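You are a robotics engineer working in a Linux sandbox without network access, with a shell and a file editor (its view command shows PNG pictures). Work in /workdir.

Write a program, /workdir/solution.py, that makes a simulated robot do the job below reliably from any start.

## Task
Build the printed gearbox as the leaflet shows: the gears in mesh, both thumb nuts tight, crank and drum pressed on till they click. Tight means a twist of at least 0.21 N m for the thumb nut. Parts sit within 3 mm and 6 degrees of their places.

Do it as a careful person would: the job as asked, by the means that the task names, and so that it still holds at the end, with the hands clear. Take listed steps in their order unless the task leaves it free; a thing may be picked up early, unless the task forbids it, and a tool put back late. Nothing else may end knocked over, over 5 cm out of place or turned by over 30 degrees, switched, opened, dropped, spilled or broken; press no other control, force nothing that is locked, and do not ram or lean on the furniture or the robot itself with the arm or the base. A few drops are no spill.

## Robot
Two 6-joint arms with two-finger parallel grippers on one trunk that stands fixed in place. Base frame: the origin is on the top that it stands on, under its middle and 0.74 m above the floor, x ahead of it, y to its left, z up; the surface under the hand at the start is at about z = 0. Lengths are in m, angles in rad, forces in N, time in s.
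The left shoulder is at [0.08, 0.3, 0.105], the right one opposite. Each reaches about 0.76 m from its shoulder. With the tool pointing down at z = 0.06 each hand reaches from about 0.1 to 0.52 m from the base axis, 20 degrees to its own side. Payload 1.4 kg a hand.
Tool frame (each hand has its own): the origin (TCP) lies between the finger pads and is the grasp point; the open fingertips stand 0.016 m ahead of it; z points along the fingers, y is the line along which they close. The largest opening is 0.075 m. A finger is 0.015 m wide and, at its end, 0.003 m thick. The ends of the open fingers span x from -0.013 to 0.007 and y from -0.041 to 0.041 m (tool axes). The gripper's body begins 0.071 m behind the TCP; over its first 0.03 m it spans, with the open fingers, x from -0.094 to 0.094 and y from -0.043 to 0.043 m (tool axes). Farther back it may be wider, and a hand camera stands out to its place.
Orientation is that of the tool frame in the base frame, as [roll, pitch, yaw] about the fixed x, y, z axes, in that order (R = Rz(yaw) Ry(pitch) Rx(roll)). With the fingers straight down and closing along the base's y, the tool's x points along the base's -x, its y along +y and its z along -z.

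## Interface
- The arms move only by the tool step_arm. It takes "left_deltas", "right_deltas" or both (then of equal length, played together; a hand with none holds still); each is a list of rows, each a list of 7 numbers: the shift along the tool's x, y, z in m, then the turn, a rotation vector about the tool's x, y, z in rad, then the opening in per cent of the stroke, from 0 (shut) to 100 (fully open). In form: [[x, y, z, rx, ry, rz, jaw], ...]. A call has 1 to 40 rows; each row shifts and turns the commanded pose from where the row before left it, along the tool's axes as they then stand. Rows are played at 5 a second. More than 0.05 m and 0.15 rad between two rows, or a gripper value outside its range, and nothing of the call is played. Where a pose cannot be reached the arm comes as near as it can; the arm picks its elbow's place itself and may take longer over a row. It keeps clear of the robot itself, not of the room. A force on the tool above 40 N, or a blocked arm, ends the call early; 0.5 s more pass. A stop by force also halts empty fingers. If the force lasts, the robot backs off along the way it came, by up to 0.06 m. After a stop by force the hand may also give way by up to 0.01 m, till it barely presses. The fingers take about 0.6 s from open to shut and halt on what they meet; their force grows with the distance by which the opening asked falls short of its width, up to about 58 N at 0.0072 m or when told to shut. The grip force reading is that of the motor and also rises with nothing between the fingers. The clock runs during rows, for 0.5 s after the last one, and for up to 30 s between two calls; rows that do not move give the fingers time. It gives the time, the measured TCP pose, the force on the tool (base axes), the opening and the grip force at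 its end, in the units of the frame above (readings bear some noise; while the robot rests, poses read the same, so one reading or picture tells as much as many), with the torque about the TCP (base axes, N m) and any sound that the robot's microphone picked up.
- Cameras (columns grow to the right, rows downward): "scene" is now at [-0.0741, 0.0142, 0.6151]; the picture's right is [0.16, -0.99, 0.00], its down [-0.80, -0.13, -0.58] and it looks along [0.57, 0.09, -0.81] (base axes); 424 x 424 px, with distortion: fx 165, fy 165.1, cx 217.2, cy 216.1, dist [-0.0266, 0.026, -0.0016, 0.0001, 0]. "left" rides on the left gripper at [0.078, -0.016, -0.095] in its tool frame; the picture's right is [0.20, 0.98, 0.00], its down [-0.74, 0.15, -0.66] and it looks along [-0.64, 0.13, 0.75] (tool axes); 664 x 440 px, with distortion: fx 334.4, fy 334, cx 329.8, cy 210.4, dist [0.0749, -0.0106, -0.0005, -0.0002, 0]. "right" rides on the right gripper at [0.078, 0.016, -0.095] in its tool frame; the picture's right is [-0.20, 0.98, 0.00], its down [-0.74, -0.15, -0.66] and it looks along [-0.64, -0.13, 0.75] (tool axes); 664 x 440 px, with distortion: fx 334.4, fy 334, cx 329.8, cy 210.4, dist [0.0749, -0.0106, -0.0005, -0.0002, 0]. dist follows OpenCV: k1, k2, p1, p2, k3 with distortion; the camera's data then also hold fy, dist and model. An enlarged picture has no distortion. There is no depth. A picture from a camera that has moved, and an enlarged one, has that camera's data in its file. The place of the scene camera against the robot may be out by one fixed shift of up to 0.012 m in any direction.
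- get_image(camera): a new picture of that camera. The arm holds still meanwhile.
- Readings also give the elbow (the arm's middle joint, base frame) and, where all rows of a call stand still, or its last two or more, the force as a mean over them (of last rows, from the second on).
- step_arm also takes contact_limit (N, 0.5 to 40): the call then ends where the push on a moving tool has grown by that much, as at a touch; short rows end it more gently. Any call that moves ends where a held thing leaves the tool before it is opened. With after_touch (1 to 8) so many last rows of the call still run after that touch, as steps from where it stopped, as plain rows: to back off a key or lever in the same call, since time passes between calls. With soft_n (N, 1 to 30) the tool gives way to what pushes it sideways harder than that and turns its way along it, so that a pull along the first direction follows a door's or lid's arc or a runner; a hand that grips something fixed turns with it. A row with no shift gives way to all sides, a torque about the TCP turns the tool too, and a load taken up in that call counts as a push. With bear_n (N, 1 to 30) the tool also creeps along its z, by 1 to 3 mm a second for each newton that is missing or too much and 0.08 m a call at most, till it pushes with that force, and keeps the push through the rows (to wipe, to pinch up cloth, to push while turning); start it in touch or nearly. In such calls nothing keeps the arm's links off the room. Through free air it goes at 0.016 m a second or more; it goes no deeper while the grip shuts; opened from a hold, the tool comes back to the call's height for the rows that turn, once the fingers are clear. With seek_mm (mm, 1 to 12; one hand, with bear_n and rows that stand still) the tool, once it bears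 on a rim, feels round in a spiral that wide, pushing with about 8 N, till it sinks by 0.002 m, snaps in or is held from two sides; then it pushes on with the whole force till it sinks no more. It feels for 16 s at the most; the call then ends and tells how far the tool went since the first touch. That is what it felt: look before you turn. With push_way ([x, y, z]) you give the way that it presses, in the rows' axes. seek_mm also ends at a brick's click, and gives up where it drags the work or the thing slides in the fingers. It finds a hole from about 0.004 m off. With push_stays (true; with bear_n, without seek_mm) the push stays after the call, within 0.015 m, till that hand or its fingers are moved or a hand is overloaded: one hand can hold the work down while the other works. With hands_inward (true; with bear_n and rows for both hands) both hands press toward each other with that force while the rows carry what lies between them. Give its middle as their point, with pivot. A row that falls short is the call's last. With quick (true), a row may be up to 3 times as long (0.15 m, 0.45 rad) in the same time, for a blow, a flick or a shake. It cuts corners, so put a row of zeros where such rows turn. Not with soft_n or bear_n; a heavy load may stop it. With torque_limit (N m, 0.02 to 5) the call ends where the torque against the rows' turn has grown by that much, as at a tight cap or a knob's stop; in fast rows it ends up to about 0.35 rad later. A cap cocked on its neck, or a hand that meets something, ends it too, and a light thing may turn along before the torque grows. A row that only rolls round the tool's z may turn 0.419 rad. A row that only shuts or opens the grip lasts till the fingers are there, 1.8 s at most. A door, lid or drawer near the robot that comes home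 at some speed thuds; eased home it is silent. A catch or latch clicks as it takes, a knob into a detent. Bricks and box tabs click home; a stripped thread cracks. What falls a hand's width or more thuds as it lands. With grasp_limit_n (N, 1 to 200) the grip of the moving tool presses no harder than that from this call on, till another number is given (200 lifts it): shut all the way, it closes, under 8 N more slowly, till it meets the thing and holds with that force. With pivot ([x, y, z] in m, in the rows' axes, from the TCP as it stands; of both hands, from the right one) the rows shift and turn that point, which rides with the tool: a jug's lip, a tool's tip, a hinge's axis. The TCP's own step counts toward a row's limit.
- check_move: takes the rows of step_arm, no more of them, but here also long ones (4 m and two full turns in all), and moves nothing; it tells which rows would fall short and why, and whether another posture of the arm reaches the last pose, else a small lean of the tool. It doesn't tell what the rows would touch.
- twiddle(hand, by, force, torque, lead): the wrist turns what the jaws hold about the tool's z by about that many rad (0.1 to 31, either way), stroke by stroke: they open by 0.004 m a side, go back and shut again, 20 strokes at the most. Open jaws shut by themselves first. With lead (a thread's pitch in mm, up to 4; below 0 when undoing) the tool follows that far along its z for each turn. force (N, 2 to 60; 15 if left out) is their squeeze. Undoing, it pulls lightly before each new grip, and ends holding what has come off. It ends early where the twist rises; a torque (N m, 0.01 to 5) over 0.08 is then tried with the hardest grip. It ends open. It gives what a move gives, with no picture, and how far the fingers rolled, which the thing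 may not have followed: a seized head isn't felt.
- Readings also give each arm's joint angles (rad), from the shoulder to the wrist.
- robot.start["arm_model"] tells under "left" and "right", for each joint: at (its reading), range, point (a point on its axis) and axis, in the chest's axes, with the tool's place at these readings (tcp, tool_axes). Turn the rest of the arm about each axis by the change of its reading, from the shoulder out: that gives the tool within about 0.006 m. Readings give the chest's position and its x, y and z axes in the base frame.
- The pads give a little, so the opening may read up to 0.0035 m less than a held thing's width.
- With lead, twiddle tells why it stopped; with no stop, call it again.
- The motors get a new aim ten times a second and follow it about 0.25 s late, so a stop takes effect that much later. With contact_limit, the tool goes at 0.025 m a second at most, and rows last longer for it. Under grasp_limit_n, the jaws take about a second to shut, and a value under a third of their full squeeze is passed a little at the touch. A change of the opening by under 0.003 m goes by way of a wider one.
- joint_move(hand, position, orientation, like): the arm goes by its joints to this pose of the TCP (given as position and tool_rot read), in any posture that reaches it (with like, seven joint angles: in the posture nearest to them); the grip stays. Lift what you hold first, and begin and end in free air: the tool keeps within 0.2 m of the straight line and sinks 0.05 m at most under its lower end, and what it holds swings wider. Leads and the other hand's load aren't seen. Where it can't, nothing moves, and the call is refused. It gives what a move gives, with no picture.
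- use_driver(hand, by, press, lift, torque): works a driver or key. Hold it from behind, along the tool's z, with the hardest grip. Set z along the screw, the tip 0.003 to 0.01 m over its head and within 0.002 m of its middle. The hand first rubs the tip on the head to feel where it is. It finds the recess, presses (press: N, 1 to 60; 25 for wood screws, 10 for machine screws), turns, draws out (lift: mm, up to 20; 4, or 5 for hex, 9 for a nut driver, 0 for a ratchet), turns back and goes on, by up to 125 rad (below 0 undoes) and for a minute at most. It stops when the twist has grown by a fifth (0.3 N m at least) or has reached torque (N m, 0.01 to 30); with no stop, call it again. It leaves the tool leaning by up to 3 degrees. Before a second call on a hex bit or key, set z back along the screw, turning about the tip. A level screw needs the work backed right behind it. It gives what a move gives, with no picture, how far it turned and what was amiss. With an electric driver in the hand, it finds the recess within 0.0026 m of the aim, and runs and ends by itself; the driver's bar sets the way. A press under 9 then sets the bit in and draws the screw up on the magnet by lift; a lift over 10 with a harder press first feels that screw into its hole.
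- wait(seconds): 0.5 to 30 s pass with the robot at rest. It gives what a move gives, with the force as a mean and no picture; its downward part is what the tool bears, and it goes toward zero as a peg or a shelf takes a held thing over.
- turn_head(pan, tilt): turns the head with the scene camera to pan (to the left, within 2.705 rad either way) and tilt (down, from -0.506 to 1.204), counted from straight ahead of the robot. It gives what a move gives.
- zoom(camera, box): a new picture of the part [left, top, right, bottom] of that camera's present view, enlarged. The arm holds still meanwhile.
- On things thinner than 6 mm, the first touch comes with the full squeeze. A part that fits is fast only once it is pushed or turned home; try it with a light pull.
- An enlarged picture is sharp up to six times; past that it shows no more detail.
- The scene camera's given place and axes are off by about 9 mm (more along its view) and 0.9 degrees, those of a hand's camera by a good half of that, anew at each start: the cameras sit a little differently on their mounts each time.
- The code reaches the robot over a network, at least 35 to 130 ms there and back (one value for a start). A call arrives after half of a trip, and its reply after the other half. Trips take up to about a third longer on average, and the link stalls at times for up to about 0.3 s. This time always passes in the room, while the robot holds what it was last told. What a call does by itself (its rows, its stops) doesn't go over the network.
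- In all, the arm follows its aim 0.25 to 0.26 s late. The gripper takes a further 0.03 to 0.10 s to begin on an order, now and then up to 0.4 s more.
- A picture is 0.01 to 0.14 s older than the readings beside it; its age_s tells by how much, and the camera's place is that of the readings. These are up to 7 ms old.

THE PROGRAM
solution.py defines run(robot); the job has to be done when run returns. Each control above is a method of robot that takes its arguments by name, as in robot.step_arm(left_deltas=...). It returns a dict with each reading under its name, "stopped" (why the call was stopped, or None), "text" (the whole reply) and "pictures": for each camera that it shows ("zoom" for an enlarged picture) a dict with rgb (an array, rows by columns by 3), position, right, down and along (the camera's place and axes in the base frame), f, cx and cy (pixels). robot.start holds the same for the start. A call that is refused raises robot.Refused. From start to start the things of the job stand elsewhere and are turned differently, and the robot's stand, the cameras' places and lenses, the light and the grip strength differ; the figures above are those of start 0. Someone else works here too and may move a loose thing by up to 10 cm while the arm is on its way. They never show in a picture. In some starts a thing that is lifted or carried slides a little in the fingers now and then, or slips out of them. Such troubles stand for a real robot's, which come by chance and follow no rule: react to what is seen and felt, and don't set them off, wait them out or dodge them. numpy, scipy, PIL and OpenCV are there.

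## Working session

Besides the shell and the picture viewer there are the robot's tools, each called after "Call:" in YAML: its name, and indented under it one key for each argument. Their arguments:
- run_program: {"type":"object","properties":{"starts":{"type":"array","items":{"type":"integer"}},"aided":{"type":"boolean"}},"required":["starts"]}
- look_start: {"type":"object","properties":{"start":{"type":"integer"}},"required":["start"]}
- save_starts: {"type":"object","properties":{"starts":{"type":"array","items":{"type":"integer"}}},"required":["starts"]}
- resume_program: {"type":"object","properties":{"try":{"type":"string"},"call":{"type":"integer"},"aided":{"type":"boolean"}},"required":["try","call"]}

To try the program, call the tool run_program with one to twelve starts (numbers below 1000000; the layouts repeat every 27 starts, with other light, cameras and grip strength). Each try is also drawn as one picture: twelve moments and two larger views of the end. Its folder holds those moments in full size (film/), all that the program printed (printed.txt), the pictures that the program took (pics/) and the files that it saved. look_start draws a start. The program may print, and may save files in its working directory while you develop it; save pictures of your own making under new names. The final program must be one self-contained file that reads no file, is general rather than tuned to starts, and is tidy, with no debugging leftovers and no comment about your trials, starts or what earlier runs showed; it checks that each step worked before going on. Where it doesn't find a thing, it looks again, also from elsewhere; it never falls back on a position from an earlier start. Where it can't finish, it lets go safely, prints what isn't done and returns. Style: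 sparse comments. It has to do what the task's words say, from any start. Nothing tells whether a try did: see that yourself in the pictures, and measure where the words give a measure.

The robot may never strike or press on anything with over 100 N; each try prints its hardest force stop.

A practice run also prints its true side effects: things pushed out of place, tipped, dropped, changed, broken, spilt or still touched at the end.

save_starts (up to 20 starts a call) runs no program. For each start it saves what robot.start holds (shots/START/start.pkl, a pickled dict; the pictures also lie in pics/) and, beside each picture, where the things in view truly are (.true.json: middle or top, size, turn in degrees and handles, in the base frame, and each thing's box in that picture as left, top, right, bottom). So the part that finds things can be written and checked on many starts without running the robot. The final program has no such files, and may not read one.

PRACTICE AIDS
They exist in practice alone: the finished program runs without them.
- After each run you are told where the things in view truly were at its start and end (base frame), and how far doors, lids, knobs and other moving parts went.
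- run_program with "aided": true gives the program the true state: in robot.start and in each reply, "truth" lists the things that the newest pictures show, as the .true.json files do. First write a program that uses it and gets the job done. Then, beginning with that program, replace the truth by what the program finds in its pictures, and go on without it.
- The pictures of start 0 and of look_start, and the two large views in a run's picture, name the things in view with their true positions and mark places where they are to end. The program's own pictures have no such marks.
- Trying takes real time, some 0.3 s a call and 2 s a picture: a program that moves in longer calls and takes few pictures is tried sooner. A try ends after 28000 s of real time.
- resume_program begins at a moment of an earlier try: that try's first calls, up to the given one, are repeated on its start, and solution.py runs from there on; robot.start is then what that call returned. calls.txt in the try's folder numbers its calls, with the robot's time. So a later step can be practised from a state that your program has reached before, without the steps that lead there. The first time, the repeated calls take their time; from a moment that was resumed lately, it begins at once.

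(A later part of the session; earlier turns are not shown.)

```bash
cd /workdir; cat src/j_build.py; cat src/g_motion.py
```

```text
# Where a hole may lie from where it was seen.
MISSES = box(np.arange(-4, 4.1, .5), np.arange(-4, 4.1, .5), [0])


def within_play(offsets):
    return np.exp(-(np.linalg.norm(offsets[..., :2], axis=-1) / 1.25) ** 4)


class Job(Picker):
    """Puts the parts on the base."""

    def lacks_click(self, kind):
        return kind in SNAPPING[sum(arm.clicks for arm in self.arms):]

    def place(self, arm, step):
        kind, lift = step.kind, lift_of(step)
        seats, ways, costs = self.place_costs(arm, inv(arm.held.T), step)
        if costs.min() > RELAY + 1 or arm.held.needs_rescue or arm.held.kind != kind:
            return self.set_down(arm)
        seat, way = inv(self.base) @ seats[costs.argmin()], ways[costs.argmin()]
        lookout, planned = way[2], arm.held.T
        if kind == 'cover':
            sides = np.array([[shifted(way[2], self.base[:3, 1] * side)] for side in (-60, 60)])
            lookout = sides[self.costs(arm, sides, self.obstacles(arm), None).argmin(), 0]
        with self.trying(arm, way[0]):
            self.travel(arm, lookout, way[:1])
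            if not self.sight_held(arm):
                self.set_down(arm)
                raise Trouble(f'the {kind} was not well held')
            if np.abs(twist(inv(planned) @ arm.held.T) / (.1, .1, 1, 4, 4, 4)).max() > 1:
                return
            base = self.sight_base(arm, arm.look())
            if kind in WHEELS:
                self.sight_seated(arm, self.driver(), base, [0])
                seat = inv(self.base) @ min(self.seat_poses(step), key=lambda T: abs(yaw_of(inv(self.base @ seat) @ T)))
            DEV['seat'] = seat  #DEV
            held, part, goal = arm.held, Part(kind, seat, step.spot), base @ seat @ inv(arm.held.T)
            try:
                goal = self.insert(arm, goal, lift)
            except Dropped:
                if self.lacks_click(kind):
                    raise
            arm.grip(HOLDS[kind].width + 8)
            self.built.append(part)
            arm.line(shifted(goal, UP * (lift + 10)), speed=15, free=False)
            arm.regain()
            height = self.check(arm, part, [0, 7, lift])
            if height > 3.8 and kind not in SNAPPING:
                arm.line(shifted(goal, UP * height), speed=10)
                arm.grip(0)
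                if abs(arm.gap - HOLDS[kind].width + 1) < 4:
                    arm.held = held
                    self.built.pop()
                else:
                    arm.grip(HOLDS[kind].width + 8)
                    self.mislay(part, self.built)
                arm.line(shifted(goal, UP * (lift + 10)), speed=10, free=False)
                raise Trouble(f'the {kind} does not sit right')
            if kind == 'crank':
                self.straighten(arm, part, goal, apply(goal, held.T[:3, 3]))

    def straighten(self, arm, crank, grasp, hub):
        """Turns the crank back if it has swung from where the leaflet shows it."""
        for _ in range(2):
            swing = yaw_of(crank.T)
            if abs(swing) > 3 * DEG:
                log('  straighten', float(swing / DEG))  #DEV
                arm.line(*(shifted(spun(grasp, hub, -swing), UP * up) for up in (20, 0)), speed=10)
                try:
                    arm.grip(0)
                    arm.line(grasp, speed=6, free=False)
                finally:
                    arm.grip(HOLDS['crank'].width + 12)
                    arm.line(shifted(grasp, UP * 20), speed=15, free=False)
                crank.T = crank.T @ flat(0, 0, 0, -swing)
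                self.check(arm, crank, [0])

    def insert(self, arm, goal, lift):
        """Brings the held part down on its pin. Where it catches, it is lifted and tried a little aside. Gives the tool's pose."""
        kind, tip = arm.held.kind, arm.held.T[:3, 3]
        if kind == 'thumb nut':
            # It sinks too little to go by sight, so the top of the post is felt first.
            aside = shifted(goal, 4.5 * unit(goal[:3, 1] * (1, 1, 0)))
            arm.line(shifted(aside, UP * (lift + 4)), speed=10)
            goal = shifted(goal, UP * np.clip(self.press(arm, aside, -2) - lift, -3, 3))
            arm.line(shifted(aside, UP * (lift + 6)), speed=10, free=False)
        odds = (1 + (MISSES ** 2).sum(1) / 3) ** -2.5
        turns = {'cover': .5, **dict.fromkeys(WHEELS, 4.5)}.get(kind, 0) * DEG * np.array([0, 0, 0, 1, -1, 2, 0, -2, 0, 1, -1, 0, 0])
        for turn in turns:
            aim = shifted(spun(goal, apply(goal, tip), turn), MISSES[(within_play(MISSES[:, None] - MISSES) @ odds).argmax()])
            arm.line(shifted(aim, UP * (lift + 6)), speed=10)
            arm.line(shifted(aim, UP * (lift + 2.5)), speed=10)
            arm.settle(shifted(aim, UP * (lift + 2.5)), tip, .7, 3)
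            tried = apply(arm.T, tip) - apply(goal, tip)
            log('  over', tried, 'aim', apply(aim, tip) - apply(goal, tip), float(turn / DEG))  #DEV
            if DEV.get('aided') and odds.max() == 1: arm.look(); log('  true', truth(kind, middle_of(kind, arm.T @ arm.held.T)), truth('base', middle_of('base', goal @ arm.held.T @ inv(DEV['seat']))))  #DEV
            height = self.lower(arm, aim, lift)
            if height is None and not self.lacks_click(kind):
                return aim
            arm.line(shifted(aim, UP * (lift + 8)), speed=10, free=False)
            if height is None:
                if kind in TUBES:
                    arm.held = Part(kind, turned_over(kind, arm.held.T), astray=True)
                raise Trouble(f'the {kind} does not click')
            odds *= 1 - .9 * within_play(MISSES - tried) * (height > lift - 5)
        raise Trouble(f'the {kind} does not go on')

    @staticmethod
    def press(arm, goal, level, by=()):
        """Sends the tool down to a level above goal; tells at which height it stands, allowing for the arm's flex."""
        arm.line(*by, shifted(goal, UP * level), speed=6, free=False)
        lag = (apply(arm.T, PAD) - apply(goal, PAD))[2] - level
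        log('  lower' if not len(by) else '  twisted', float(level), 'height', float(level + lag + .35 * max(lag, 0)), apply(arm.T, PAD) - apply(goal, PAD), 'F', arm.force)  #DEV
        return level + lag + .35 * max(lag, 0)

    def lower(self, arm, goal, lift):
        """Lets the held part down from just over its pin; gives the height at which it stuck, if it did."""
        kind, seat = arm.held.kind, apply(goal, arm.held.T[:3, 3])
        for k, level in enumerate([*np.arange(lift - 6.5, 3, -12), -2.5]):
            limit = max(level + 3.2, 2.5 if kind == 'thumb nut' else 3.3)
            height = self.press(arm, goal, level)
            if height > limit and k and kind not in ('cover', *SNAPPING):
                swings = spun(shifted(goal, UP * level), seat, np.array([-8, 8] if kind in WHEELS else [-15, 15]) * DEG)
                height = self.press(arm, goal, level, swings[arm.margin(arm.chain.solve(swings)) > .02])
            if height > limit and not (k and kind in SNAPPING):
                return height
        for depth in (5, 8):
            if self.lacks_click(kind):
                height = self.press(arm, goal, -depth)
        if kind in SNAPPING and not self.lacks_click(kind):
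            print(f'The {kind} has clicked.')
        elif height > limit:
            return height

    def sight_seated(self, arm, part, base, heights):
        """How far above its seat a part on the base is seen, if at all. Its turn is noted."""
        T = base @ part.T
        view = arm.look(middle_of(part.kind, T), SHAPES[part.kind].radius + 22)
        if arm.held:
            view.hide(SHAPES[arm.held.kind].hulls, arm.T @ arm.held.T, 6)
        for other in self.built[self.built.index(part) + 1:]:
            view.hide([v for v, *_ in shade(other.kind)], base @ other.T, 3)
        fit = locate(view, part.kind, T, (.6, .6, 10, 1, 1, 3), 3, np.outer(heights, UP))
        snap('seated', view, fit)  #DEV
        log('  seated', part.kind, 'share', fit.share, 'n', int(fit.count), 'off', twist(inv(T) @ fit.T) / np.repeat([DEG, 1], 3), 'yawsd', float(fit.cover[2, 2] ** .5 / DEG), truth(part.kind, middle_of(part.kind, T)))  #DEV
        if fit.share > .5 and fit.cover[2, 2] < DEG ** 2:
            part.T = part.T @ flat(0, 0, 0, yaw_of(inv(T) @ fit.T))
        if fit.share > .35:
            return (inv(T) @ fit.T)[2, 3]

    def check(self, arm, part, heights):
        """How far above its seat the newest part is. If it is not to be seen, also from elsewhere, it counts as fallen."""
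        for roll in (None, .9, -.9):
            with suppress(Trouble):
                base = self.sight_base(arm, arm.look()) if roll is None else self.overlook(arm, 115, part.T[0, 3], roll)
                height = self.sight_seated(arm, part, base, heights)
                if height is not None and (roll is None or height < 3.8):
                    return height
        self.mislay(part, self.built)
        raise Trouble(f'the {part.kind} is not on its seat')

    def strokes(self, arm, nut, tilt):
        """The longest run of grasps, clockwise round a nut, that this arm can pass through, and its cost."""
        seat = self.base @ flat(*SPOTS[nut.spot], 53.5)
        G = spun(seat @ grasps(nut.kind, tilt)[0], seat[:3, 3], np.arange(120) * 6 * DEG)
        costs = np.tile(self.costs(arm, np.stack([G[:60], shifted(G[:60], UP * 28)], 1), self.obstacles(arm, nut), 38), 2)
        run = max(np.split(np.arange(120), np.nonzero(costs > costs.min() + 2)[0]), key=len)[1:41]
        return (costs[run].mean() + 5 * tilt ** 2 + (12 / len(run)) ** 2 if len(run) > 8 else np.inf), arm, G[run]

    def tighten(self, nut):
        """Screws a nut down stroke by stroke till it is tight."""
        cost, arm, arc = min((self.strokes(arm, nut, tilt) for tilt in TILTS[:8] for arm in self.arms), key=lambda plan: plan[0])
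        if cost == np.inf:
            raise Trouble('the thumb nut is out of reach')
        log('TIGHTEN', nut.spot, arm.name, 'cost', float(cost), 'arc', 6 * len(arc), 'tilt', lean_of(-arc[0]) / DEG)  #DEV
        at = np.argmax((self.view_of_base(arm, shifted(arc, UP * 28)) + .1) * np.hanning(len(arc)) ** .2)
        with self.trying(arm, arc[at]):
            arm.opening = 40
            self.travel(arm, shifted(arc[at], UP * 28), arc[at:at + 1])
            arc = self.sight_base(arm, arm.look()) @ inv(self.base) @ arc
            arm.line(shifted(arc[at], UP * 2.5), speed=10)
            first, last = (self.barred(arm, arm.chain.solve(part)) for part in (arc[at::-1], arc[at:]))
            if len(arc) - first - last < 9:
                raise NoWay('the thumb nut cannot be turned from here')
            try:
                tight = self.screw(arm, arc[first:len(arc) - last], at - first)
            finally:
                arm.grip(38)
                arm.line(shifted(arm.T, UP * 28), speed=15, free=False)
                arm.regain()
            nut.T = flat(*SPOTS[nut.spot], 54)
            if self.check(arm, nut, [0, 3.5, 7]) > 4.2 or not tight:
                raise Trouble('the thumb nut does not screw down')

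    def screw(self, arm, arc, at):
        """Makes strokes along the arc; tells whether the nut got tight."""
        idle, turned, limit = [], 0, .24
        while turned < 9 * 360:
            arm.grip(38)
            arm.line(*shifted(arc[at::-1], UP * 2.5), spin=.145)
            arm.grip(0)
            if not 23 < arm.gap < 31:
                log('  nut missed', float(arm.gap), apply(arm.T, PAD) - apply(arc[0], PAD))  #DEV
                break
            try:
                arm.line(*shifted(arc[1:-3], UP * np.linspace(2, 0, len(arc) - 4)[:, None]), spin=.13, free=False, torque_limit=limit)
                idle.append(arm.torque[2])
                at = len(arc) - 4
            except Stopped as stop:
                at = np.linalg.norm((arc - arm.T)[:, :3, :3], axis=(1, 2)).argmin()
                if 'torque' not in str(stop):
                    raise
                at, tight = self.snug(arm, arc, at, max(.45, np.median(idle or 0) + .35))
                log('  snug', int(turned + 6 * at), DEV.pop('snug', ''))  #DEV
                if tight:
                    print(f'The thumb nut is tight at {arm.torque[2]:.2f} N m.')
                    return True
                limit = min(limit + .05, .4)
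            turned += 6 * at
            log('  stroke', int(turned), 'Tz %.2f' % arm.torque[2], 'F', arm.force, 'miss', apply(arm.T, PAD) - apply(arc[at], PAD), 'gap', float(arm.gap))  #DEV
            if np.hypot(*(arm.T - arc[at])[:2, 3]) > 8:
                break
        return False

    @staticmethod
    def snug(arm, arc, at, torque):
        """Turns on by small steps till the twist is there; tells where it ended and whether it is."""
        for at in range(at + 1, min(at + 5, len(arc))):
            for T in between(arc[at - 1], arc[at], 3)[1:]:
                arm.line(T, speed=6, free=False)
                DEV.setdefault('snug', []).append(float(arm.torque[2]))  #DEV
                if arm.torque[2] > torque:
                    return at, True
        return at, False

    def mount(self, step):
        """Brings a step as far as it goes in one try; tells whether it is done."""
        index = STEPS.index(step)
        if self.stale:
            self.survey()
        for part in [part for part in self.loose if part.kind == step.kind and part.astray and not self.lacks_click(part.kind)]:
            seat = min(self.seat_poses(step), key=lambda T: np.linalg.norm(T - part.T))
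            if len(self.built) == index and np.abs((seat - part.T)[:3, 2:] / (.1, 3.5)).max() < 1:
                self.loose.remove(part)
                self.built.append(Part(step.kind, inv(self.base) @ seat, step.spot))
        if len(self.built) == index:
            try:
                self.place(self.holder() or self.fetch(step), step)
            except Dropped as drop:
                self.stale, self.accident = True, drop.place
                raise
        if len(self.built) > index and step.kind == 'thumb nut':
            self.tighten(self.built[-1])
        return len(self.built) > index

    def retire(self):
        """Puts down what is still held and takes the hands clear."""
        arm = self.holder()
        if arm:
            self.set_down(arm)
        for arm in self.arms * bool(self.room):
            self.travel(arm, SALUTE)


def run(robot):
    robot = Spy(robot)  #DEV
    job, to_do = Job(robot), list(STEPS)
    DEV['job'], DEV['aided'] = job, bool(DEV['truth'])  #DEV
    try:
        job.persist(job.begin)
        while to_do:
            keep_job(job)  #DEV
            job.persist(job.mount, to_do[0])
            del to_do[0]
        print('The gearbox is built.')
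    except Trouble as trouble:
        print(f'Given up: {trouble}. Not done:', ', '.join(f'{step.kind} on {step.spot}' for step in to_do))
    try:
        job.persist(job.retire)
    except Trouble as trouble:
        print(f'The hands are not clear: {trouble}.')
    log('DONE' if not to_do else 'FAILED', 'real', time.time() - DEV['start'])  #DEV
    DEV['truth'] = []; job.head.look(apply(job.base, (0, 0, 40)), 170); log('truth', DEV['truth'])  #DEV


# How a part is gripped: its width there, the height of the fingertips above its bottom, the offset along its x, and the yaws.
Hold = namedtuple('Hold', 'width height x yaws', defaults=(0., np.arange(0, 360, 12)))
HOLDS = {'long spacer': Hold(16, 8), 'short spacer': Hold(16, 2), 'pillar': Hold(16, 17), 'input pinion': Hold(16, 26),
         'output gear': Hold(16, 12.5), 'double gear': Hold(28.3, 12.5, 0, np.arange(9, 360, 36)), 'thumb nut': Hold(28, 4.5),
         'winding drum': Hold(40, 1.5), 'crank': Hold(22, 2, 0, [0, 150, 165, 180, 195, 210]), 'cover': Hold(56, 1.5, 0, [0, 180])}
# Holds of a steeply tilted hand, which serve only to bring a part out of a tight place.
STEEP_HOLDS = {'crank': Hold(14, 19, 27.7), 'winding drum': Hold(40, 10), 'double gear': Hold(28.3, 12.5, 0, np.arange(9, 360, 12))}
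STEEP = 28 * DEG
# Holds on a part that has fallen; their height is that of the middle of the pads.
RESCUE_HOLDS = {'pillar': [Hold(16, 25), Hold(16, 17)], 'long spacer': [Hold(16, 14)], 'short spacer': [Hold(16, 9.5)],
                'winding drum': [Hold(40, 11)], 'thumb nut': [Hold(28, 11)], 'input pinion': [Hold(16, 37), Hold(16, 22)],
                'output gear': [Hold(54, 9), Hold(16, 21)], 'double gear': [Hold(54, 9), Hold(54, 2), Hold(28.3, 21)],
                'crank': [Hold(14, 24, 27.7), Hold(22, 10)]}
# For a part that is let go: up to which lean it falls upright, up to which on its side, and the leans of its other rests.
FALLS = {'pillar': (13, 180, 90), 'long spacer': (20, 180, 90), 'short spacer': (40, 180, 90), 'winding drum': (50, 103, 90, 180),
         'input pinion': (22, 180, 101), 'crank': (28, 180, 90), 'thumb nut': (58, 103, 90, 180),
         'output gear': (72, 92, 90, 135), 'double gear': (72, 92, 90, 180), 'cover': (10, 10, 0, 0)}
YAWS = np.arange(0, 360, 12) * DEG
TILTS = np.array([0, 8, -10, 16, -20, 24, -32, 32, 37, -38, 42, -44, 48, 55]) * DEG
PAD = np.array([1., 0., 9.])
SALUTE, TUCK, FOLD = np.array([[0, -35, 85, 62, 90, 0], [0, -15, 100, 80, 90, 0], [0, -25, 120, 80, 90, 0]]) * DEG
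HIGH = 74.


class Part:
    """astray: it does not stand upright on the table."""

    def __init__(self, kind, T, spot=None, astray=False):
        self.kind, self.T, self.spot, self.astray = kind, T, spot, astray

    @property
    def middle(self):
        return middle_of(self.kind, self.T)

    @property
    def needs_rescue(self):
        return self.astray and self.kind in RESCUE_HOLDS

    def holds(self, tilt):
        return RESCUE_HOLDS[self.kind] if self.needs_rescue else [hold_of(self.kind, tilt)]

    def opening(self, hold):
        return hold.width + (10 if self.astray else 18)


def hold_of(kind, tilt):
    return (STEEP_HOLDS if abs(tilt) > STEEP else HOLDS).get(kind, HOLDS[kind])


def grasps(kind, tilt):
    """Poses of the tool in the part's frame."""
    hold = hold_of(kind, tilt)
    R = tool_down(np.array(hold.yaws)[:, None] * DEG, tilt)
    return pose((hold.x, 0, hold.height + overhang(tilt)) - R @ PAD, R)


def overhang(tilt):
    """How far the fingertips reach below the middle of the pads."""
    return 7 * np.cos(tilt) + 6 * abs(np.sin(tilt))


def rescue_grasps(part, hold, tilt):
    """Poses of the tool that close square to the axis of a fallen part, and the tool's tilt that would stand it upright in each."""
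    shape, axis, R = SHAPES[part.kind], part.T[:3, 2], tool_down(YAWS[:, None], tilt)
    R = R[np.abs(R[:, :, 1] @ axis) < .3]
    R = rot(unit(np.cross(axis, R[:, :, 1])) * np.arcsin(R[:, :, 1] @ axis)[:, None]) @ R
    side = np.where((R[:, :, 2] @ axis > 0) & (part.kind in REVERSIBLE), -1, 1)
    points = apply(part.T, (hold.x, 0, shape.middle[2])) + np.outer(side * (hold.height - shape.middle[2]), axis)
    floor = underside(part.kind, part.T) + 1.5 + overhang(tilt) + np.abs(R[:, 2, 1]) * (hold.width / 2 + 9)
    points[:, 2] = np.maximum(points[:, 2], floor)
    return pose(points - R @ PAD, R), np.arctan2(-side * (R[:, :, 0] @ axis), -side * (R[:, :, 2] @ axis))


class Mover:
    """Knows where things are, and moves one arm at a time among them."""

    def __init__(self, robot):
        self.robot, self.calibration = robot, Calibration()
        self.head = Head(robot, self.calibration)
        self.arms = [Arm(robot, hand, self.calibration) for hand in ('left', 'right')]
        self.room, self.loose, self.built, self.shunned = None, [], [], []

    @property
    def base(self):
        return self.calibration.base

    def things(self, without=None):
        return [(part.kind, T @ part.T) for parts, T in ((self.loose, np.eye(4)), (self.built, self.base)) for part in parts if part is not without]

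    def obstacles(self, arm, without=None):
        other = self.arms[arm is self.arms[0]]
        centres, radii = other.balls(SALUTE * (0, 1, 1, 1, 1, 1), 75)
        blocks = [block(pose(c), 0, 0, r + 5, c[2] + r, c[2] - r) for c, r in zip(centres, radii - 8) if r > 12]
        blocks += [block(flat(*other.chain.foot), 0, 0, 57, 125), *BODY, *self.room.walls, *blocks_of('base', self.base)]
        for part in self.built:
            blocks += blocks_of(part.kind, self.base @ part.T) * (part is not without)
        for part in self.loose:
            blocks += blocks_of(part.kind, part.T, 2) * (part is not without)
        return blocks

    @staticmethod
    def leeway(arm, q, blocks, gap=None):
        centres, radii = arm.balls(q, gap)
        hand = len(radii) - sum(map(len, arm.limbs))
        turret = clearance([block(flat(*arm.chain.foot), 0, 0, 58, 125)], centres[..., :hand, :], radii[:hand])
        M = arm.chain.links(q)[1]
        X = (centres[..., :hand, :] - M[..., None, :3, 3]) @ M[..., :3, :3] - arm.chain.points[1]
        upper_arm = np.linalg.norm(np.maximum(np.abs(X - (0, 0, 140)) - (20, 20, 120), 0), axis=-1) - 10 - radii[:hand]
        return np.min([clearance(blocks, centres, radii), turret, upper_arm.min(-1), (centres[..., 2] - radii)[..., radii > 1.5].min(-1) - 7], 0)

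    def costs(self, arm, ways, blocks, gap):
        """How awkward each way (a few poses of the tool) is; infinite where it cannot be gone."""
        q = arm.chain.solve(ways)
        margin, cost = arm.margin(q).min(1), np.full(len(q), np.inf)
        ok = margin > .025
        if ok.any():
            leeway = np.maximum(self.leeway(arm, q[ok], blocks, gap).min(1), -5)
            cost[ok] = np.where(leeway > -4.5, 8 * np.exp(-leeway / 3) + np.exp(-leeway / 15), np.inf)
            cost[ok] += 3 * np.exp(-margin[ok] / .06) + .08 * q[ok, 0, 5] ** 2 + 2 * (q[ok, 0, 4] - np.pi / 2) ** 2
        return cost + self.aversion(arm, ways[:, 0])

    def aversion(self, arm, poses):
        """A cost for being near a pose from which something has failed."""
        apart = [np.linalg.norm((poses - T)[:, :3] * (1, 1, 1, 1 / 80), axis=(1, 2)) for culprit, T in self.shunned if culprit is arm]
        return sum(4 * np.exp(-(a / .35) ** 2) for a in apart)

    def persist(self, attempt, *arguments, patience=80):
        """Repeats an attempt till it gives something other than False."""
        reason = 'it cannot be brought there'
        while patience > 0:
            try:
                if attempt(*arguments) is not False:
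                    return
                patience -= 8
            except (Trouble, self.robot.Refused, ValueError, cv2.error) as trouble:
                reason, patience = trouble, patience - (1 if isinstance(trouble, NoWay) else 6)
                if not isinstance(trouble, NoWay):
                    print(f'Setback: {trouble}.')
                log('TROUBLE', repr(trouble), '' if isinstance(trouble, Trouble) else traceback.format_exc())  #DEV
        raise Trouble(reason)

    @contextmanager
    def trying(self, arm, T):
        try:
            yield
        except Trouble:
            self.shunned.append((arm, T))
            raise

    @staticmethod
    def in_view(arm, poses, points):
        """Which points the hand's camera has before it, clear of the fingers, from each pose."""
        cameras = poses @ arm.eye
        X = (points - cameras[..., None, :3, 3]) @ cameras[..., :3, :3]
        return (np.abs(X[..., 0]) < .9 * X[..., 2]) & (X[..., 1] > -.58 * X[..., 2]) & (X[..., 1] < .25 * X[..., 2]) & (X[..., 2] < 420)

    def view_of_base(self, arm, poses):
        return self.in_view(arm, poses, apply(self.base, box(np.linspace(-125, 125, 7), (-45, 0, 45), [12]))).mean(-1)

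    @staticmethod
    def lowest(arm, q):
        centres, radii = arm.balls(q)
        return (centres[..., 2] - radii).min(-1)

    def rise(self, arm, q, blocks):
        """Joint angles from q up to where the hand passes over everything on the table."""
        T, lack = arm.chain.forward(q), HIGH - self.lowest(arm, q)
        if lack < 1:
            return q[None]
        out, best = np.r_[unit(T[:2, 3] - arm.chain.foot), 0], (-np.inf, q[None])
        for tilt, back in ((0, 0), (8, 0), (16, 0), (0, 30), (8, 30), (25, 10), (16, 50), (-10, 0), (0, -30), (-15, -30)):
            top = pose(T[:3, 3] + lack * UP - back * out, rot(np.cross(out, UP) * tilt * DEG) @ T[:3, :3])
            if arm.margin(arm.chain.solve(top)) > 0:
                path = arm.chain.solve(between(T, shifted(top, UP * (HIGH - self.lowest(arm, arm.chain.solve(top)))), 6))
                if arm.margin(path[1:]).min() > .02:
                    leeway = self.leeway(arm, path, blocks)
                    if leeway.min() > min(leeway[0] - .5, 12):
                        return path
                    best = max(best, (leeway[1:].min(), path), key=lambda b: b[0])
        return best[1]

    def travel(self, arm, goal, then=()):
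        """Takes the hand over everything to a pose or to joint angles, if it can go on from there to the
        poses in then. The other arm makes way first."""
        other = self.arms[arm is self.arms[0]]
        if goal is not SALUTE and np.abs(other.q - SALUTE).max() > .25:
            self.travel(other, SALUTE)
        arm.regain()
        blocks = self.obstacles(arm)
        up, down = (self.rise(arm, q, blocks) for q in (arm.q, arm.chain.solve(goal) if goal.ndim == 2 else goal))
        a, b = up[-1], down[-1]
        tucked, folded = ([np.r_[q[0], posture[1:5], q[5]] for q in (a, b)] for posture in (TUCK, FOLD))
        routes, arrival = [], [*down[::-1][1:], *map(arm.chain.solve, then)]
        for stops in ([], self.rise(arm, (a + b) / 2, blocks)[-1:], tucked[:1], tucked[1:], tucked, [TUCK], [tucked[0], TUCK, tucked[1]], folded):
            stops = [a, *stops, b]
            path = np.vstack([np.linspace(p, q, 14) for p, q in zip(stops, stops[1:])])
            leeway = np.minimum(self.leeway(arm, path, blocks), 2 * (self.lowest(arm, path) - min(HIGH, *self.lowest(arm, path[[0, -1]])) + 15))
            if leeway.min() > min(leeway[0] - 2, -3):
                routes.append((max(min(leeway[0] - 2, leeway[-1] - 2, 15) - leeway.min(), 0), stops, path[::len(path) // 20 + 1]))
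        for _, stops, samples in sorted(routes, key=lambda route: route[0]):
            barred = self.barred(arm, [*up[1:], *samples, b, *arrival])
            if not barred:
                log('  travel', arm.name, 'stops', len(stops), 'lack', float(_))  #DEV
                tight = self.leeway(arm, np.vstack([samples, down]), BODY + self.room.walls).min() < 15
                return arm.follow(np.vstack([up[1:-1], stops, down[::-1][1:]]), *(13, .05) * int(tight))
            if barred <= len(arrival) + 1:
                break
        else:
            self.back_out(arm, blocks)
        raise NoWay('there is no free way')

    def back_out(self, arm, blocks):
        """Takes a hand that is hemmed in a short way to where it has more room."""
        ways = shifted(arm.T, box((-35, 0, 35), (-35, 0, 35), (0, 20))[:, None] * [[.5], [1]])
        costs = self.costs(arm, ways, blocks, None)
        for way in ways[costs.argsort()[:np.sum(costs < 15)]]:
            if not self.barred(arm, arm.chain.solve(way)):
                log('  back out', way[1, :3, 3] - arm.T[:3, 3])  #DEV
                return arm.line(*way, speed=13)

    def barred(self, arm, path):
        """How many of the last joint angles of a path the robot's own body keeps the arm from."""
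        rows = arm.rows(arm.chain.forward(np.array([q - arm.error(q) for q in path[-40:]])))[0]
        try:
            text = self.robot.check_move(**{arm.name + '_deltas': rows})['text']
        except self.robot.Refused as refusal:
            log('  check refused', refusal)  #DEV
            return 0
        if 'every row' not in text: log('  check', len(rows), text[:200])  #DEV
        first = re.search(r'row (\d+): the arm would meet', text)
        return len(rows) + 1 - int(first[1]) if first else 0
```

```bash
cd /workdir; cat src/h_stock.py; cat src/f_room.py
```

```text
# The leaflet's order: the part, its pin or post, and the height of its seat (for a nut, where its thread takes).
Step = namedtuple('Step', 'kind spot height')
STEPS = [Step(*step) for step in (
    ('long spacer', 'D', 12), ('short spacer', 'C', 12), ('input pinion', 'A', 12), ('double gear', 'B', 12),
    ('double gear', 'C', 23), ('short spacer', 'B', 34), ('output gear', 'D', 34), *[('pillar', post, 12) for post in POSTS],
    ('cover', 'posts', 46), ('thumb nut', 'threaded 1', 61), ('thumb nut', 'threaded 2', 61), ('crank', 'A', 58), ('winding drum', 'D', 58))]
TILES = [(300, 130), (60, 130), (540, 130), (300, -190), (300, 450), (60, -190), (60, 450), (540, -190), (540, 450)]


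def shade(kind):
    """A rough solid of a part that only hides what lies behind it."""
    if kind == 'cover':
        return SHAPES[kind].solids
    return [(rod(r + .7, 0, top + .5, x=x, n=14), COLOUR[kind], None) for x, r, top in COLUMNS[kind]]


class Surveyor(Mover):
    """Finds the base and the loose parts."""

    def __init__(self, robot):
        super().__init__(robot)
        self.stale, self.accident, self.barren, self.facing = False, None, [], {}

    def scan(self):
        views = [self.head.look()] + [self.head.look((*tile, 0), 215) for tile in TILES]
        for arm in self.arms:
            centres, radii = arm.balls(arm.q, 75)
            for view in views:
                view.hide_balls(centres, radii * .9 + 3)
        return views

    def spot_base(self, views):
        for view in views[1:]:
            fit = find_base(view, self.room.allowed)
            if fit:
                self.calibration.set_base(fit.T)
                self.head.learn(view, fit)
                log('base from afar', pz(self.base), truth('base'))  #DEV
                return
        raise Trouble('the base is not to be seen')

    def begin(self):
        for arm in self.arms:
            if self.room:
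                self.travel(arm, SALUTE)
            else:
                arm.follow([TUCK, SALUTE])
        views = self.scan()
        self.room = Room(views)
        self.spot_base(views)
        sights = 0
        for arm, outlook in product(self.arms[::-1], ((175, 0, 0), (125, -50, .9), (115, 50, -.9))):
            with suppress(Trouble):
                self.persist(self.overlook, arm, *outlook, patience=18)
                sights += 1
        if sights < 2:
            raise Trouble('the base is not to be seen from near by')
        for view in views:
            view.camera = self.head.camera
        self.room = Room(views)
        self.take_stock(views[1:])
        self.search()
        self.room.discount(np.array([part.middle for part in self.loose]).reshape(-1, 3))
        self.stale = False

    def survey(self):
        """Looks the whole table over afresh."""
        for arm in self.arms:
            self.travel(arm, SALUTE)
        views = self.scan()
        if self.calibration.cover[-1, -1] > 25:
            self.spot_base(views)
        before = self.loose
        self.loose = [part for part in before if not any(view.usable(view.pixel(part.middle)) for view in views)]
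        self.accident = self.base[:3, 3] if self.accident is None else self.accident
        self.take_stock(views[1:], before)
        self.stale = False
        self.search()

    def missing(self):
        kinds = [step.kind for step in STEPS]
        for part in self.built + self.loose + [arm.held for arm in self.arms if arm.held]:
            kinds.remove(part.kind)
        return kinds

    def beside_base(self, points):
        on_base = (np.abs(apply(inv(self.base), points)[:, :2]) < (125, 45)).all(1)
        on_feet = (np.abs(np.abs(points[:, :2]) - (60, 300)) < (30, 90)).all(1)
        return self.room.allowed(points) & ~on_base & ~on_feet

    def take_stock(self, views, before=()):
        """Notes the upright parts in the views. After an accident, whatever is new is inspected from near by."""
        known, leads = [(2, part.kind, part.T) for part in self.loose], []
        sights = [sight for view in views for sight in find_parts(view, sorted(set(self.missing())), self.beside_base)]
        for quality, kind, T in distinct(known + sights)[len(known):]:
            part = Part(kind, T)
            same = [old for old in before if old.kind == kind and np.hypot(*(old.middle - part.middle)[:2]) < 12]
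            if kind in self.missing() and (same or self.accident is None):
                self.loose.append(same[0] if same else part)
                log('  stock', kind, quality, pz(T), truth(kind, middle_of(kind, T))) if not same else 0  #DEV
            else:
                leads.append((-quality, kind, part.middle))
        if self.accident is not None:
            plate = apply(self.base, box(np.arange(-112, 113, 28), (-28, 0, 28), [12]))
            for kind, view in product(sorted(set(self.missing()) - {'cover'}), views):
                leads += [(unlike, kind, point) for unlike, point in self.strays(view, kind, view.ground(view.size / 2, 15), plate)]
            leads.append((0, 'cover', self.accident))
            odds = lambda lead: lead[0] + np.linalg.norm(lead[2] - self.accident) / 200 + self.fruitless(*lead[1:])
            tried = []
            for _, kind, point in sorted(leads, key=odds):
                fresh = all(np.linalg.norm(point - other) > 22 for other in tried + [part.middle for part in self.loose if part.kind == kind])
                if kind in self.missing() and fresh and len(tried) < 4 and self.fruitless(kind, point) < 3:
                    tried.append(point)
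                    with suppress(Trouble):
                        self.barren.append((kind, point))
                        self.inspect_cover(point) if kind == 'cover' else self.inspect(kind, point)

    def fruitless(self, kind, point):
        return sum(other == kind and np.linalg.norm(point - place) < 22 for other, place in self.barren)

    def sifted(self, view, kind, without=None):
        """The view without the robot and the known things that have this part's colour."""
        view, colour, scale = view.fork(), COLOUR[kind], view.scale(view.ground(view.size / 2))
        for other, T in self.things(without):
            if COLOUR[other] == colour:
                view.hide(SHAPES[other].hulls, T, (2.5 if T[2, 3] > 6 else 6) * view.scale(T[:3, 3]))
        view.hide([corners for corners, hue in LABELS if hue == colour], self.base, 1.5 * scale)
        if colour in ('white', 'black'):
            view.hide(SHAPES['base'].hulls[1:], self.base, 1.5 * scale)
            view.hide(BODY_HULLS, np.eye(4), 14 * scale)
            for arm in self.arms:
                view.hide_balls(*arm.links())
        return view

    def strays(self, view, kind, point, likely):
        """Spots that nothing known accounts for, as far away as point: how unlike this part each is, and its place."""
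        view, found = self.sifted(view, kind), []
        if COLOUR[kind] == 'white':
            # Before anything pale only its edges tell; they are looked for at the likely points.
            found = outlines(view, kind, likely)
            plates = np.zeros_like(view.blind)
            for other, T in [('base', self.base)] + self.things():
                view.paint(plates, SHAPES[other].hulls, T, int(COLOUR[other] == 'grey'))
            view.blind |= cv2.dilate(plates, np.ones((int(4 * view.scale(point)) | 1,) * 2))
        found += patches(view, kind, point)
        return [(unlike, X) for unlike, X in found if unlike < 1.7 and self.room.allowed(X[None])[0] and clearance(BODY, X[None], 0) > -10]

    def vantage(self, arm, point, distances, rays):
        """The cost and the pose of a steep, clear view of a point, from another side than along rays."""
        R = np.concatenate([tool_down(YAWS[:, None], tilt) for tilt in (-.5, -.25, 0, .25, .5)] * len(distances))
        distance, ray = np.repeat(distances, len(R) // len(distances)), R @ arm.eye[:3, :3] @ unit(np.array([0, -.25, 1]))
        poses, blocks = pose(point - ray * distance[:, None] - R @ arm.eye[:3, 3], R), self.obstacles(arm)
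        cost = self.costs(arm, shifted(poses, UP * np.array([0, -18])[:, None, None]).swapaxes(0, 1), blocks, 75)
        cost += distance / 150 + 3 * (1 + ray[:, 2])
        cost += 2. * (clearance(blocks, point - ray[:, None] * np.arange(25, 80, 10)[:, None], 6) < 0)
        cost += sum(5 * np.exp(-(np.linalg.norm(ray - other, axis=1) / .45) ** 2) for other in rays)
        return cost.min(), arm, poses[cost.argmin()]

    def go_and_see(self, arms, *sight):
        """Takes one of the arms to a vantage where it has not been yet; gives that arm."""
        cost, arm, T = min((self.vantage(arm, *sight) for arm in arms), key=lambda choice: choice[0])
        if cost == np.inf:
            raise NoWay('the place is out of sight')
        self.shunned.append((arm, T))
        arm.opening = 75
        self.travel(arm, T)
        return arm

    def inspect(self, kind, point):
        """Looks from two sides at what lies near a point, and takes it into stock if it is such a part."""
        log('INSPECT', kind, point, truth(kind, point))  #DEV
        views, rays, arms = [], [], self.arms
        weight, pull = .02 * np.eye(3), .02 * point
        for _ in range(2):
            arms = [arm := self.go_and_see(arms, point, (165, 210, 270), rays)]
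            view = arm.look(point, SHAPES[kind].radius + 45)
            found = self.strays(view, kind, point, point + box((-26, 0, 26), (-26, 0, 26), [-min(point[2], 14)]))
            snap('wide_' + kind, self.sifted(view, kind))  #DEV
            log('  patches', [(round(float(u), 1), X - point) for u, X in found])  #DEV
            if not found:
                raise Trouble(f'there is no {kind}')
            rays.append(unit(min(found, key=lambda patch: patch[0] + np.linalg.norm(patch[1] - point) / 20)[1] - view.camera[:3, 3]))
            across = np.eye(3) - np.outer(rays[-1], rays[-1])
            weight, pull = weight + across, pull + across @ view.camera[:3, 3]
            point = np.linalg.solve(weight, pull)
            views.append(self.sifted(arm.look(point, SHAPES[kind].radius + 20), kind))
        if DEV.get('collect'): keep('inspect', (kind, point, [(v.rgb, v.f, v.centre, v.camera, v.blind, arm.table, v.maps.get('white')) for v in views], [t for t in DEV['truth'] if t['name'] == kind]))  #DEV
        quality, T = any_pose(views, kind, point)
        middle, things = middle_of(kind, T), [b for thing in [('base', self.base)] + self.things() for b in blocks_of(*thing)]
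        rests = -10 < underside(kind, T) < 10 or -5 < clearance(things, middle[None], 0) < SHAPES[kind].radius + 5
        new = all(np.linalg.norm(middle - part.middle) > 15 for part in self.loose)
        if rests and new and quality > (.5 if COLOUR[kind] == 'white' else .35):
            self.recover(kind, right_way_up(kind, T, self.facing.get(kind, UP) + UP / 3))

    def inspect_cover(self, point):
        view = self.go_and_see(self.arms, point, (290, 330), []).look()
        beside = view.fork()
        beside.hide(SHAPES['base'].hulls, self.base, 6)
        if DEV.get('collect'): keep('cover', ('cover', point, [(v.rgb, v.f, v.centre, v.camera, v.blind, self.arms[0].table * 0 + v.table, None) for v in (view, beside)], self.base))  #DEV
        fit = find_cover(view, beside, point, self.base)
        snap('cover', view, fit); log('  COVER', fit.share, fit.support, fit.merit, pz(fit.T), truth('cover', middle_of('cover', fit.T)))  #DEV
        if fit.share > .5 and fit.support > .2:
            self.recover('cover', fit.T)

    def recover(self, kind, T):
        astray = lean_of(T) > (2 if kind == 'cover' else 7) * DEG or T[2, 3] > 6
        self.loose.append(Part(kind, T if astray else upright(T), astray=astray))
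        self.barren.pop()

    def search(self):
        """Looks with the hands' cameras for what is missing, first where the scene camera does not see."""
        cells = self.room.cells(20)
        need = np.where(self.room.seen[self.room.cell(cells)], 1., 8.)
        if self.accident is not None:
            need *= 1 + 20 * np.exp(-np.linalg.norm(cells - self.accident, axis=1) / 80)
        for _ in range(10 if self.accident is None else 6):
            if not self.missing():
                return
            log('search for', self.missing())  #DEV
            choices = []
            for arm in self.arms:
                poses = np.array([pose((*arm.chain.foot, 115) + rot(UP * bearing) @ (radius, 0, 0), tool_down(bearing + yaw, tilt))
                                  for bearing in np.arange(-135, 181, 22.5) * DEG for radius in (130, 200, 280, 350) for yaw in (-1.5, 0, 1.5) for tilt in (0, .3)])
                poses = poses[self.costs(arm, poses[:, None], self.obstacles(arm), None) < 1.5]
                choices += [(covered @ need, arm, T, covered) for T, covered in zip(poses, self.in_view(arm, poses, cells))]
            _, arm, T, covered = max(choices, key=lambda choice: choice[0])
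            need[covered] *= .1
            with suppress(Trouble):
                self.travel(arm, T)
                view = arm.look()
                view.hide_balls(*arm.links())
                snap('search', view)  #DEV
                self.take_stock([view])

    def overlook(self, arm, height, along, roll):
        """Takes the hand to where its camera has the base before it; gives the base's pose as seen from there."""
        offsets = box(np.arange(-240, 241, 40), np.arange(-275, 276, 55), [0])
        places = apply(self.base, offsets[np.argsort(np.linalg.norm(offsets, axis=1))] + (along, 0, height))
        poses = pose(places[:, None], np.concatenate([tool_down(YAWS[:, None], tilt) for tilt in (0, .25, .5)])).reshape(-1, 4, 4)
        poses = poses[arm.margin(arm.chain.solve(poses)) > .12][:1200]
        if not len(poses):
            raise NoWay('the base is out of reach')
        q = arm.chain.solve(poses)
        cost = np.exp((min(height - 100, 50) - self.leeway(arm, q, self.obstacles(arm))) / 10) * .3 - 2 * self.view_of_base(arm, poses)
        cost += (q[:, 5] - roll) ** 2 + 1.5 * (1 + poses[:, 2, 2]) + np.linalg.norm(poses[:, :3, 3] - apply(self.base, (along, 0, height)), axis=1) / 150
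        cost += 4. * ~self.in_view(arm, poses, apply(self.base, [(along, 0, 40)]))[:, 0]
        T = poses[(cost + self.aversion(arm, poses)).argmin()]
        with self.trying(arm, T):
            self.travel(arm, T)
            view = arm.look()
            if height > 150:
                arm.find_fingers(view)
            return self.sight_base(arm, view)

    def sight_base(self, arm, view):
        """The base's pose as this view shows it."""
        on_top = [(apply(part.T, v), *rest) for part in self.built for v, *rest in shade(part.kind)]
        shape = Shape(SHAPES['base'].solids + on_top, BASE_LINES)
        for part in self.loose:
            view.hide([v for v, *_ in shade(part.kind)], part.T, 4)
        if arm.held:
            view.hide(SHAPES[arm.held.kind].hulls, arm.T @ arm.held.T, 4)
        self.calibration.loosen_base(.05, .15)
        for _ in range(2):
            sigma = 1.5 * arm.doubt(self.base, True) + (.3, .3, .3, 1, 1, 1)
            fit = fit_plate(view, shape, self.base, sigma)
            log('  base', arm.name, 'sigma', sigma, 'share', fit.share, 'support', fit.support, 'n', int(fit.count), 'miss', twist(inv(self.base) @ fit.T) / np.repeat([DEG, 1], 3))  #DEV
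            snap('base', view, fit)  #DEV
            if fit.share > .45 and fit.support > .25 and fit.count > 50:
                return arm.learn(view, fit)
            self.calibration.loosen_base(3, 10)
        self.stale = True
        raise Trouble('the base is not where it was')

    def sight_part(self, arm, part):
        """Finds a loose part from close by; tells how far from its known place it was."""
        kind, before = part.kind, part.T
        for guess in [before] + [None] * (not part.astray):
            if guess is None:
                others = [(2, other.kind, other.T) for other in self.loose if other is not part]
                sights = distinct(others + find_parts(arm.look(), [kind], self.beside_base))[len(others):]
                if not sights:
                    break
                guess = sights[0][2]
            view = arm.look(middle_of(kind, guess), SHAPES[kind].radius + 28)
            view = self.sifted(view, kind, part) if part.astray and kind != 'cover' else view
            score, fit = find_again(view, kind, guess, *((3.5, 5) if part.astray else (1.2, 2.5)))
            if fit.share < .6:
                # An arm that is stretched out may be far from the height that it reads.
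                rival = find_again(view, kind, guess, 3.5, 11)
                log('  rival', fit.share, rival[1].share, pz(fit.T), pz(rival[1].T))  #DEV
                score, fit = rival if rival[1].share > fit.share + .12 else (score, fit)
            snap(kind, view, fit)  #DEV
            log('  sight', kind, 'score', float(score), 'share', fit.share, 'moved', fit.T[:3, 3] - part.T[:3, 3], pz(fit.T), truth(kind, middle_of(kind, fit.T)))  #DEV
            if score > .35 and fit.share > (.4 if score > .7 or part.astray else .55) and (part.astray or lean_of(fit.T) < 10 * DEG):
                place = (before if np.linalg.norm((fit.T - before)[:3, 3]) < 25 else fit.T)[:3, 3]
                part.T = fit.T if part.astray else upright(arm.learn(view, fit, place))
                return np.linalg.norm(part.middle - middle_of(kind, before))
        self.mislay(part, self.loose)
        raise Trouble(f'the {kind} is not where it was')

    def mislay(self, part, parts):
        parts.remove(part)
        self.stale, self.accident = True, part.middle if parts is self.loose else apply(self.base, part.middle)


# Upright cylinders around each part: offset along its x, radius, height.
COLUMNS = {'pillar': [(0, 8, 34)], 'long spacer': [(0, 8, 22)], 'short spacer': [(0, 8, 11)], 'thumb nut': [(0, 14, 14)],
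           'winding drum': [(0, 20, 18)], 'crank': [(0, 11, 12), (16, 7, 8), (28, 7, 30)],
           'input pinion': [(0, 15, 10), (0, 8, 44.5), (0, 4.8, 56)], 'double gear': [(0, 27.4, 10), (0, 15, 22)],
           'output gear': [(0, 27.4, 10), (0, 8, 22.2), (0, 4.8, 34)]}


def block(T, half_x, half_y, radius, top, bottom=-1e3, slope=0.):
    """An obstacle: a rounded box that may lean toward its x."""
    return (*T[:2, 3], yaw_of(T), half_x, half_y, radius, top, bottom, slope)


# The camera mast and the arms' feet, with the room that the robot keeps from them.
BODY = [block(flat(28, 0), 0, 0, 27, 700, slope=-.425), block(flat(15, 0), 0, 0, 44, 19),
        *[block(flat(60, y), 34, 97, 0, 57) for y in (-300, 300)]]
BODY_HULLS = [np.vstack([circle(22, 0, 28), circle(22, 350, -120)]), rod(42, 0, 15, x=15),
              *[hull for y in (-300, 300) for hull in (rod(50, 0, 140, x=60, y=y), box((26, 94), (y - 97, y + 97), (0, 15)))]]


def blocks_of(kind, T, margin=0.):
    highest = apply(T, SHAPES[kind].vertices)[:, 2].max()
    if kind == 'base':
        return [block(T, 125, 45, margin, 12)] + [block(T @ flat(*SPOTS[k]), 0, 0, 4 + margin, TOPS[k]) for k in SPOTS]
    if kind == 'cover':
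        return [block(T, 118, 28, margin, highest)]
    if lean_of(T) > 7 * DEG:
        return [block(pose(middle_of(kind, T)), 0, 0, SHAPES[kind].radius + margin, highest)]
    return [block(T @ flat(x, 0), 0, 0, r + margin, T[2, 3] + top) for x, r, top in COLUMNS[kind]]


def clearance(blocks, centres, radii):
    """The least distance from the blocks of each set of balls."""
    blocks, flock = np.array(blocks, np.float32), centres.reshape(-1, 3)
    low, high = flock.min(0), flock.max(0)
    apart = np.linalg.norm(blocks[:, :2] - np.clip(blocks[:, :2], low[:2], high[:2]), axis=1) - blocks[:, 3:6].sum(1)
    x, y, yaw, half_x, half_y, radius, top, bottom, slope = blocks[(apart < 90) & (blocks[:, 6] > low[2] - 90)].T
    X, Y, Z = np.moveaxis(centres.astype(np.float32), -1, 0)[..., None]
    u, v = (X - x) * np.cos(yaw) + (Y - y) * np.sin(yaw) - slope * Z, (Y - y) * np.cos(yaw) - (X - x) * np.sin(yaw)
    side = np.hypot(np.maximum(np.abs(u) - half_x, 0), np.maximum(np.abs(v) - half_y, 0)) - radius
    above = np.maximum(Z - top, bottom - Z)
    distance = np.where((side > 0) & (above > 0), np.hypot(side, above), np.maximum(side, above))
    return (distance.min(-1, initial=90) - radii).min(-1)


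def edge_line(along, out):
    """The line out = a + b * along that most of the points lie on, and which of them do."""
    slopes = np.linspace(-.2, .2, 81)
    offsets = out - slopes[:, None] * along
    votes = (np.abs(offsets[:, :, None] - offsets[:, None]) < 4).sum(2) - 20 * np.abs(slopes)[:, None]
    k, i = np.unravel_index(votes.argmax(), votes.shape)
    on = np.abs(offsets[k] - offsets[k, i]) < 7
    return np.median(offsets[k, on]), slopes[k], on


class Room:
    """The table as the scene camera shows it, the walls, and the leaflet that leans at the back."""
    CELL, CORNER = 4., np.array([-160., -520.])

    def __init__(self, views):
        xs, ys = (self.CORNER[k] + self.CELL * np.arange(n) for k, n in enumerate((280, 340)))
        grid = np.stack([*np.meshgrid(xs, ys, indexing='ij'), np.zeros((len(xs), len(ys)))], -1)
        bare, self.seen = np.zeros((2, *grid.shape[:2]), bool)
        for view in sorted(views, key=lambda v: v.f):
            P = view.pixel(grid)
            bare = np.where(view.usable(P), sample(view.colour('table'), P) > .5, bare)
            self.seen |= view.usable(P)
        bare = cv2.morphologyEx(bare.astype(np.uint8), cv2.MORPH_OPEN, np.ones((3, 3)))
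        labels = cv2.connectedComponents(bare, connectivity=4)[1]
        sizes = np.bincount(labels.ravel(), bare.ravel())
        self.bare = (sizes > .15 * sizes.max())[labels]

        rows = (xs > 100) & self.bare.any(1)
        a, b, _ = edge_line(xs[rows], np.where(self.bare, ys, -1e3).max(1)[rows] + self.CELL / 2)
        self.walls = [block(flat(0, a, 0, np.arctan(b)) @ flat(0, 500), 2e3, 500, 5, 2e3)]
        columns = (ys > -330) & (ys < a + b * 500 - 15) & self.bare.any(0)
        ys, depth = ys[columns], np.where(self.bare.T, xs, -1e3).max(1)[columns] + self.CELL / 2
        far = depth > np.percentile(depth, 92) - 40
        a, b, _ = edge_line(ys[far], depth[far])
        self.walls.append(block(flat(a, 0, 0, -np.arctan(b)) @ flat(500, 0), 500, 2e3, 5, 2e3))
        near = depth < a + b * ys - 40
        if near.sum() > 25:
            a, b, on = edge_line(ys[near], depth[near])
            foot = max(np.split(ys[near][on], np.nonzero(np.diff(ys[near][on]) > 80)[0] + 1), key=len)
            self.walls.append(block(flat(a, 0, 0, -np.arctan(b)) @ flat(100, foot[0] + 215), 100, 225, 5, 280, slope=.42))

    def allowed(self, points):
        """Which of the points lie where a part could."""
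        inside = clearance(self.walls, points[:, None] * (1, 1, 0), 0) > 0 if len(points) else True
        return inside & (points[:, 0] > -110) & (points[:, 1] > -380) & (np.abs(np.hypot(points[:, 0] - 20, points[:, 1]) - 500) < 455)

    def cell(self, points):
        return tuple(np.moveaxis(np.clip(np.round((points[..., :2] - self.CORNER) / self.CELL), 0, np.array(self.bare.shape) - 1).astype(int), -1, 0))

    def cells(self, step):
        """Points all over the table."""
        points = box(*[self.CORNER[k] + np.arange(0, self.bare.shape[k] * self.CELL, step) for k in (0, 1)], [0])
        return points[self.allowed(points)]

    def discount(self, points):
        """Counts the small spots at these points as bare table."""
        _, labels, stats, _ = cv2.connectedComponentsWithStats(1 - self.bare.astype(np.uint8))
        spots = labels[self.cell(points)]
        self.bare |= np.isin(labels, spots[stats[spots, 4] * self.CELL ** 2 < 3e4])

    def space(self, points):
        """How much bare table there is around each point."""
        return cv2.distanceTransform(self.bare.astype(np.uint8), cv2.DIST_L2, 3)[self.cell(points)] * self.CELL
```

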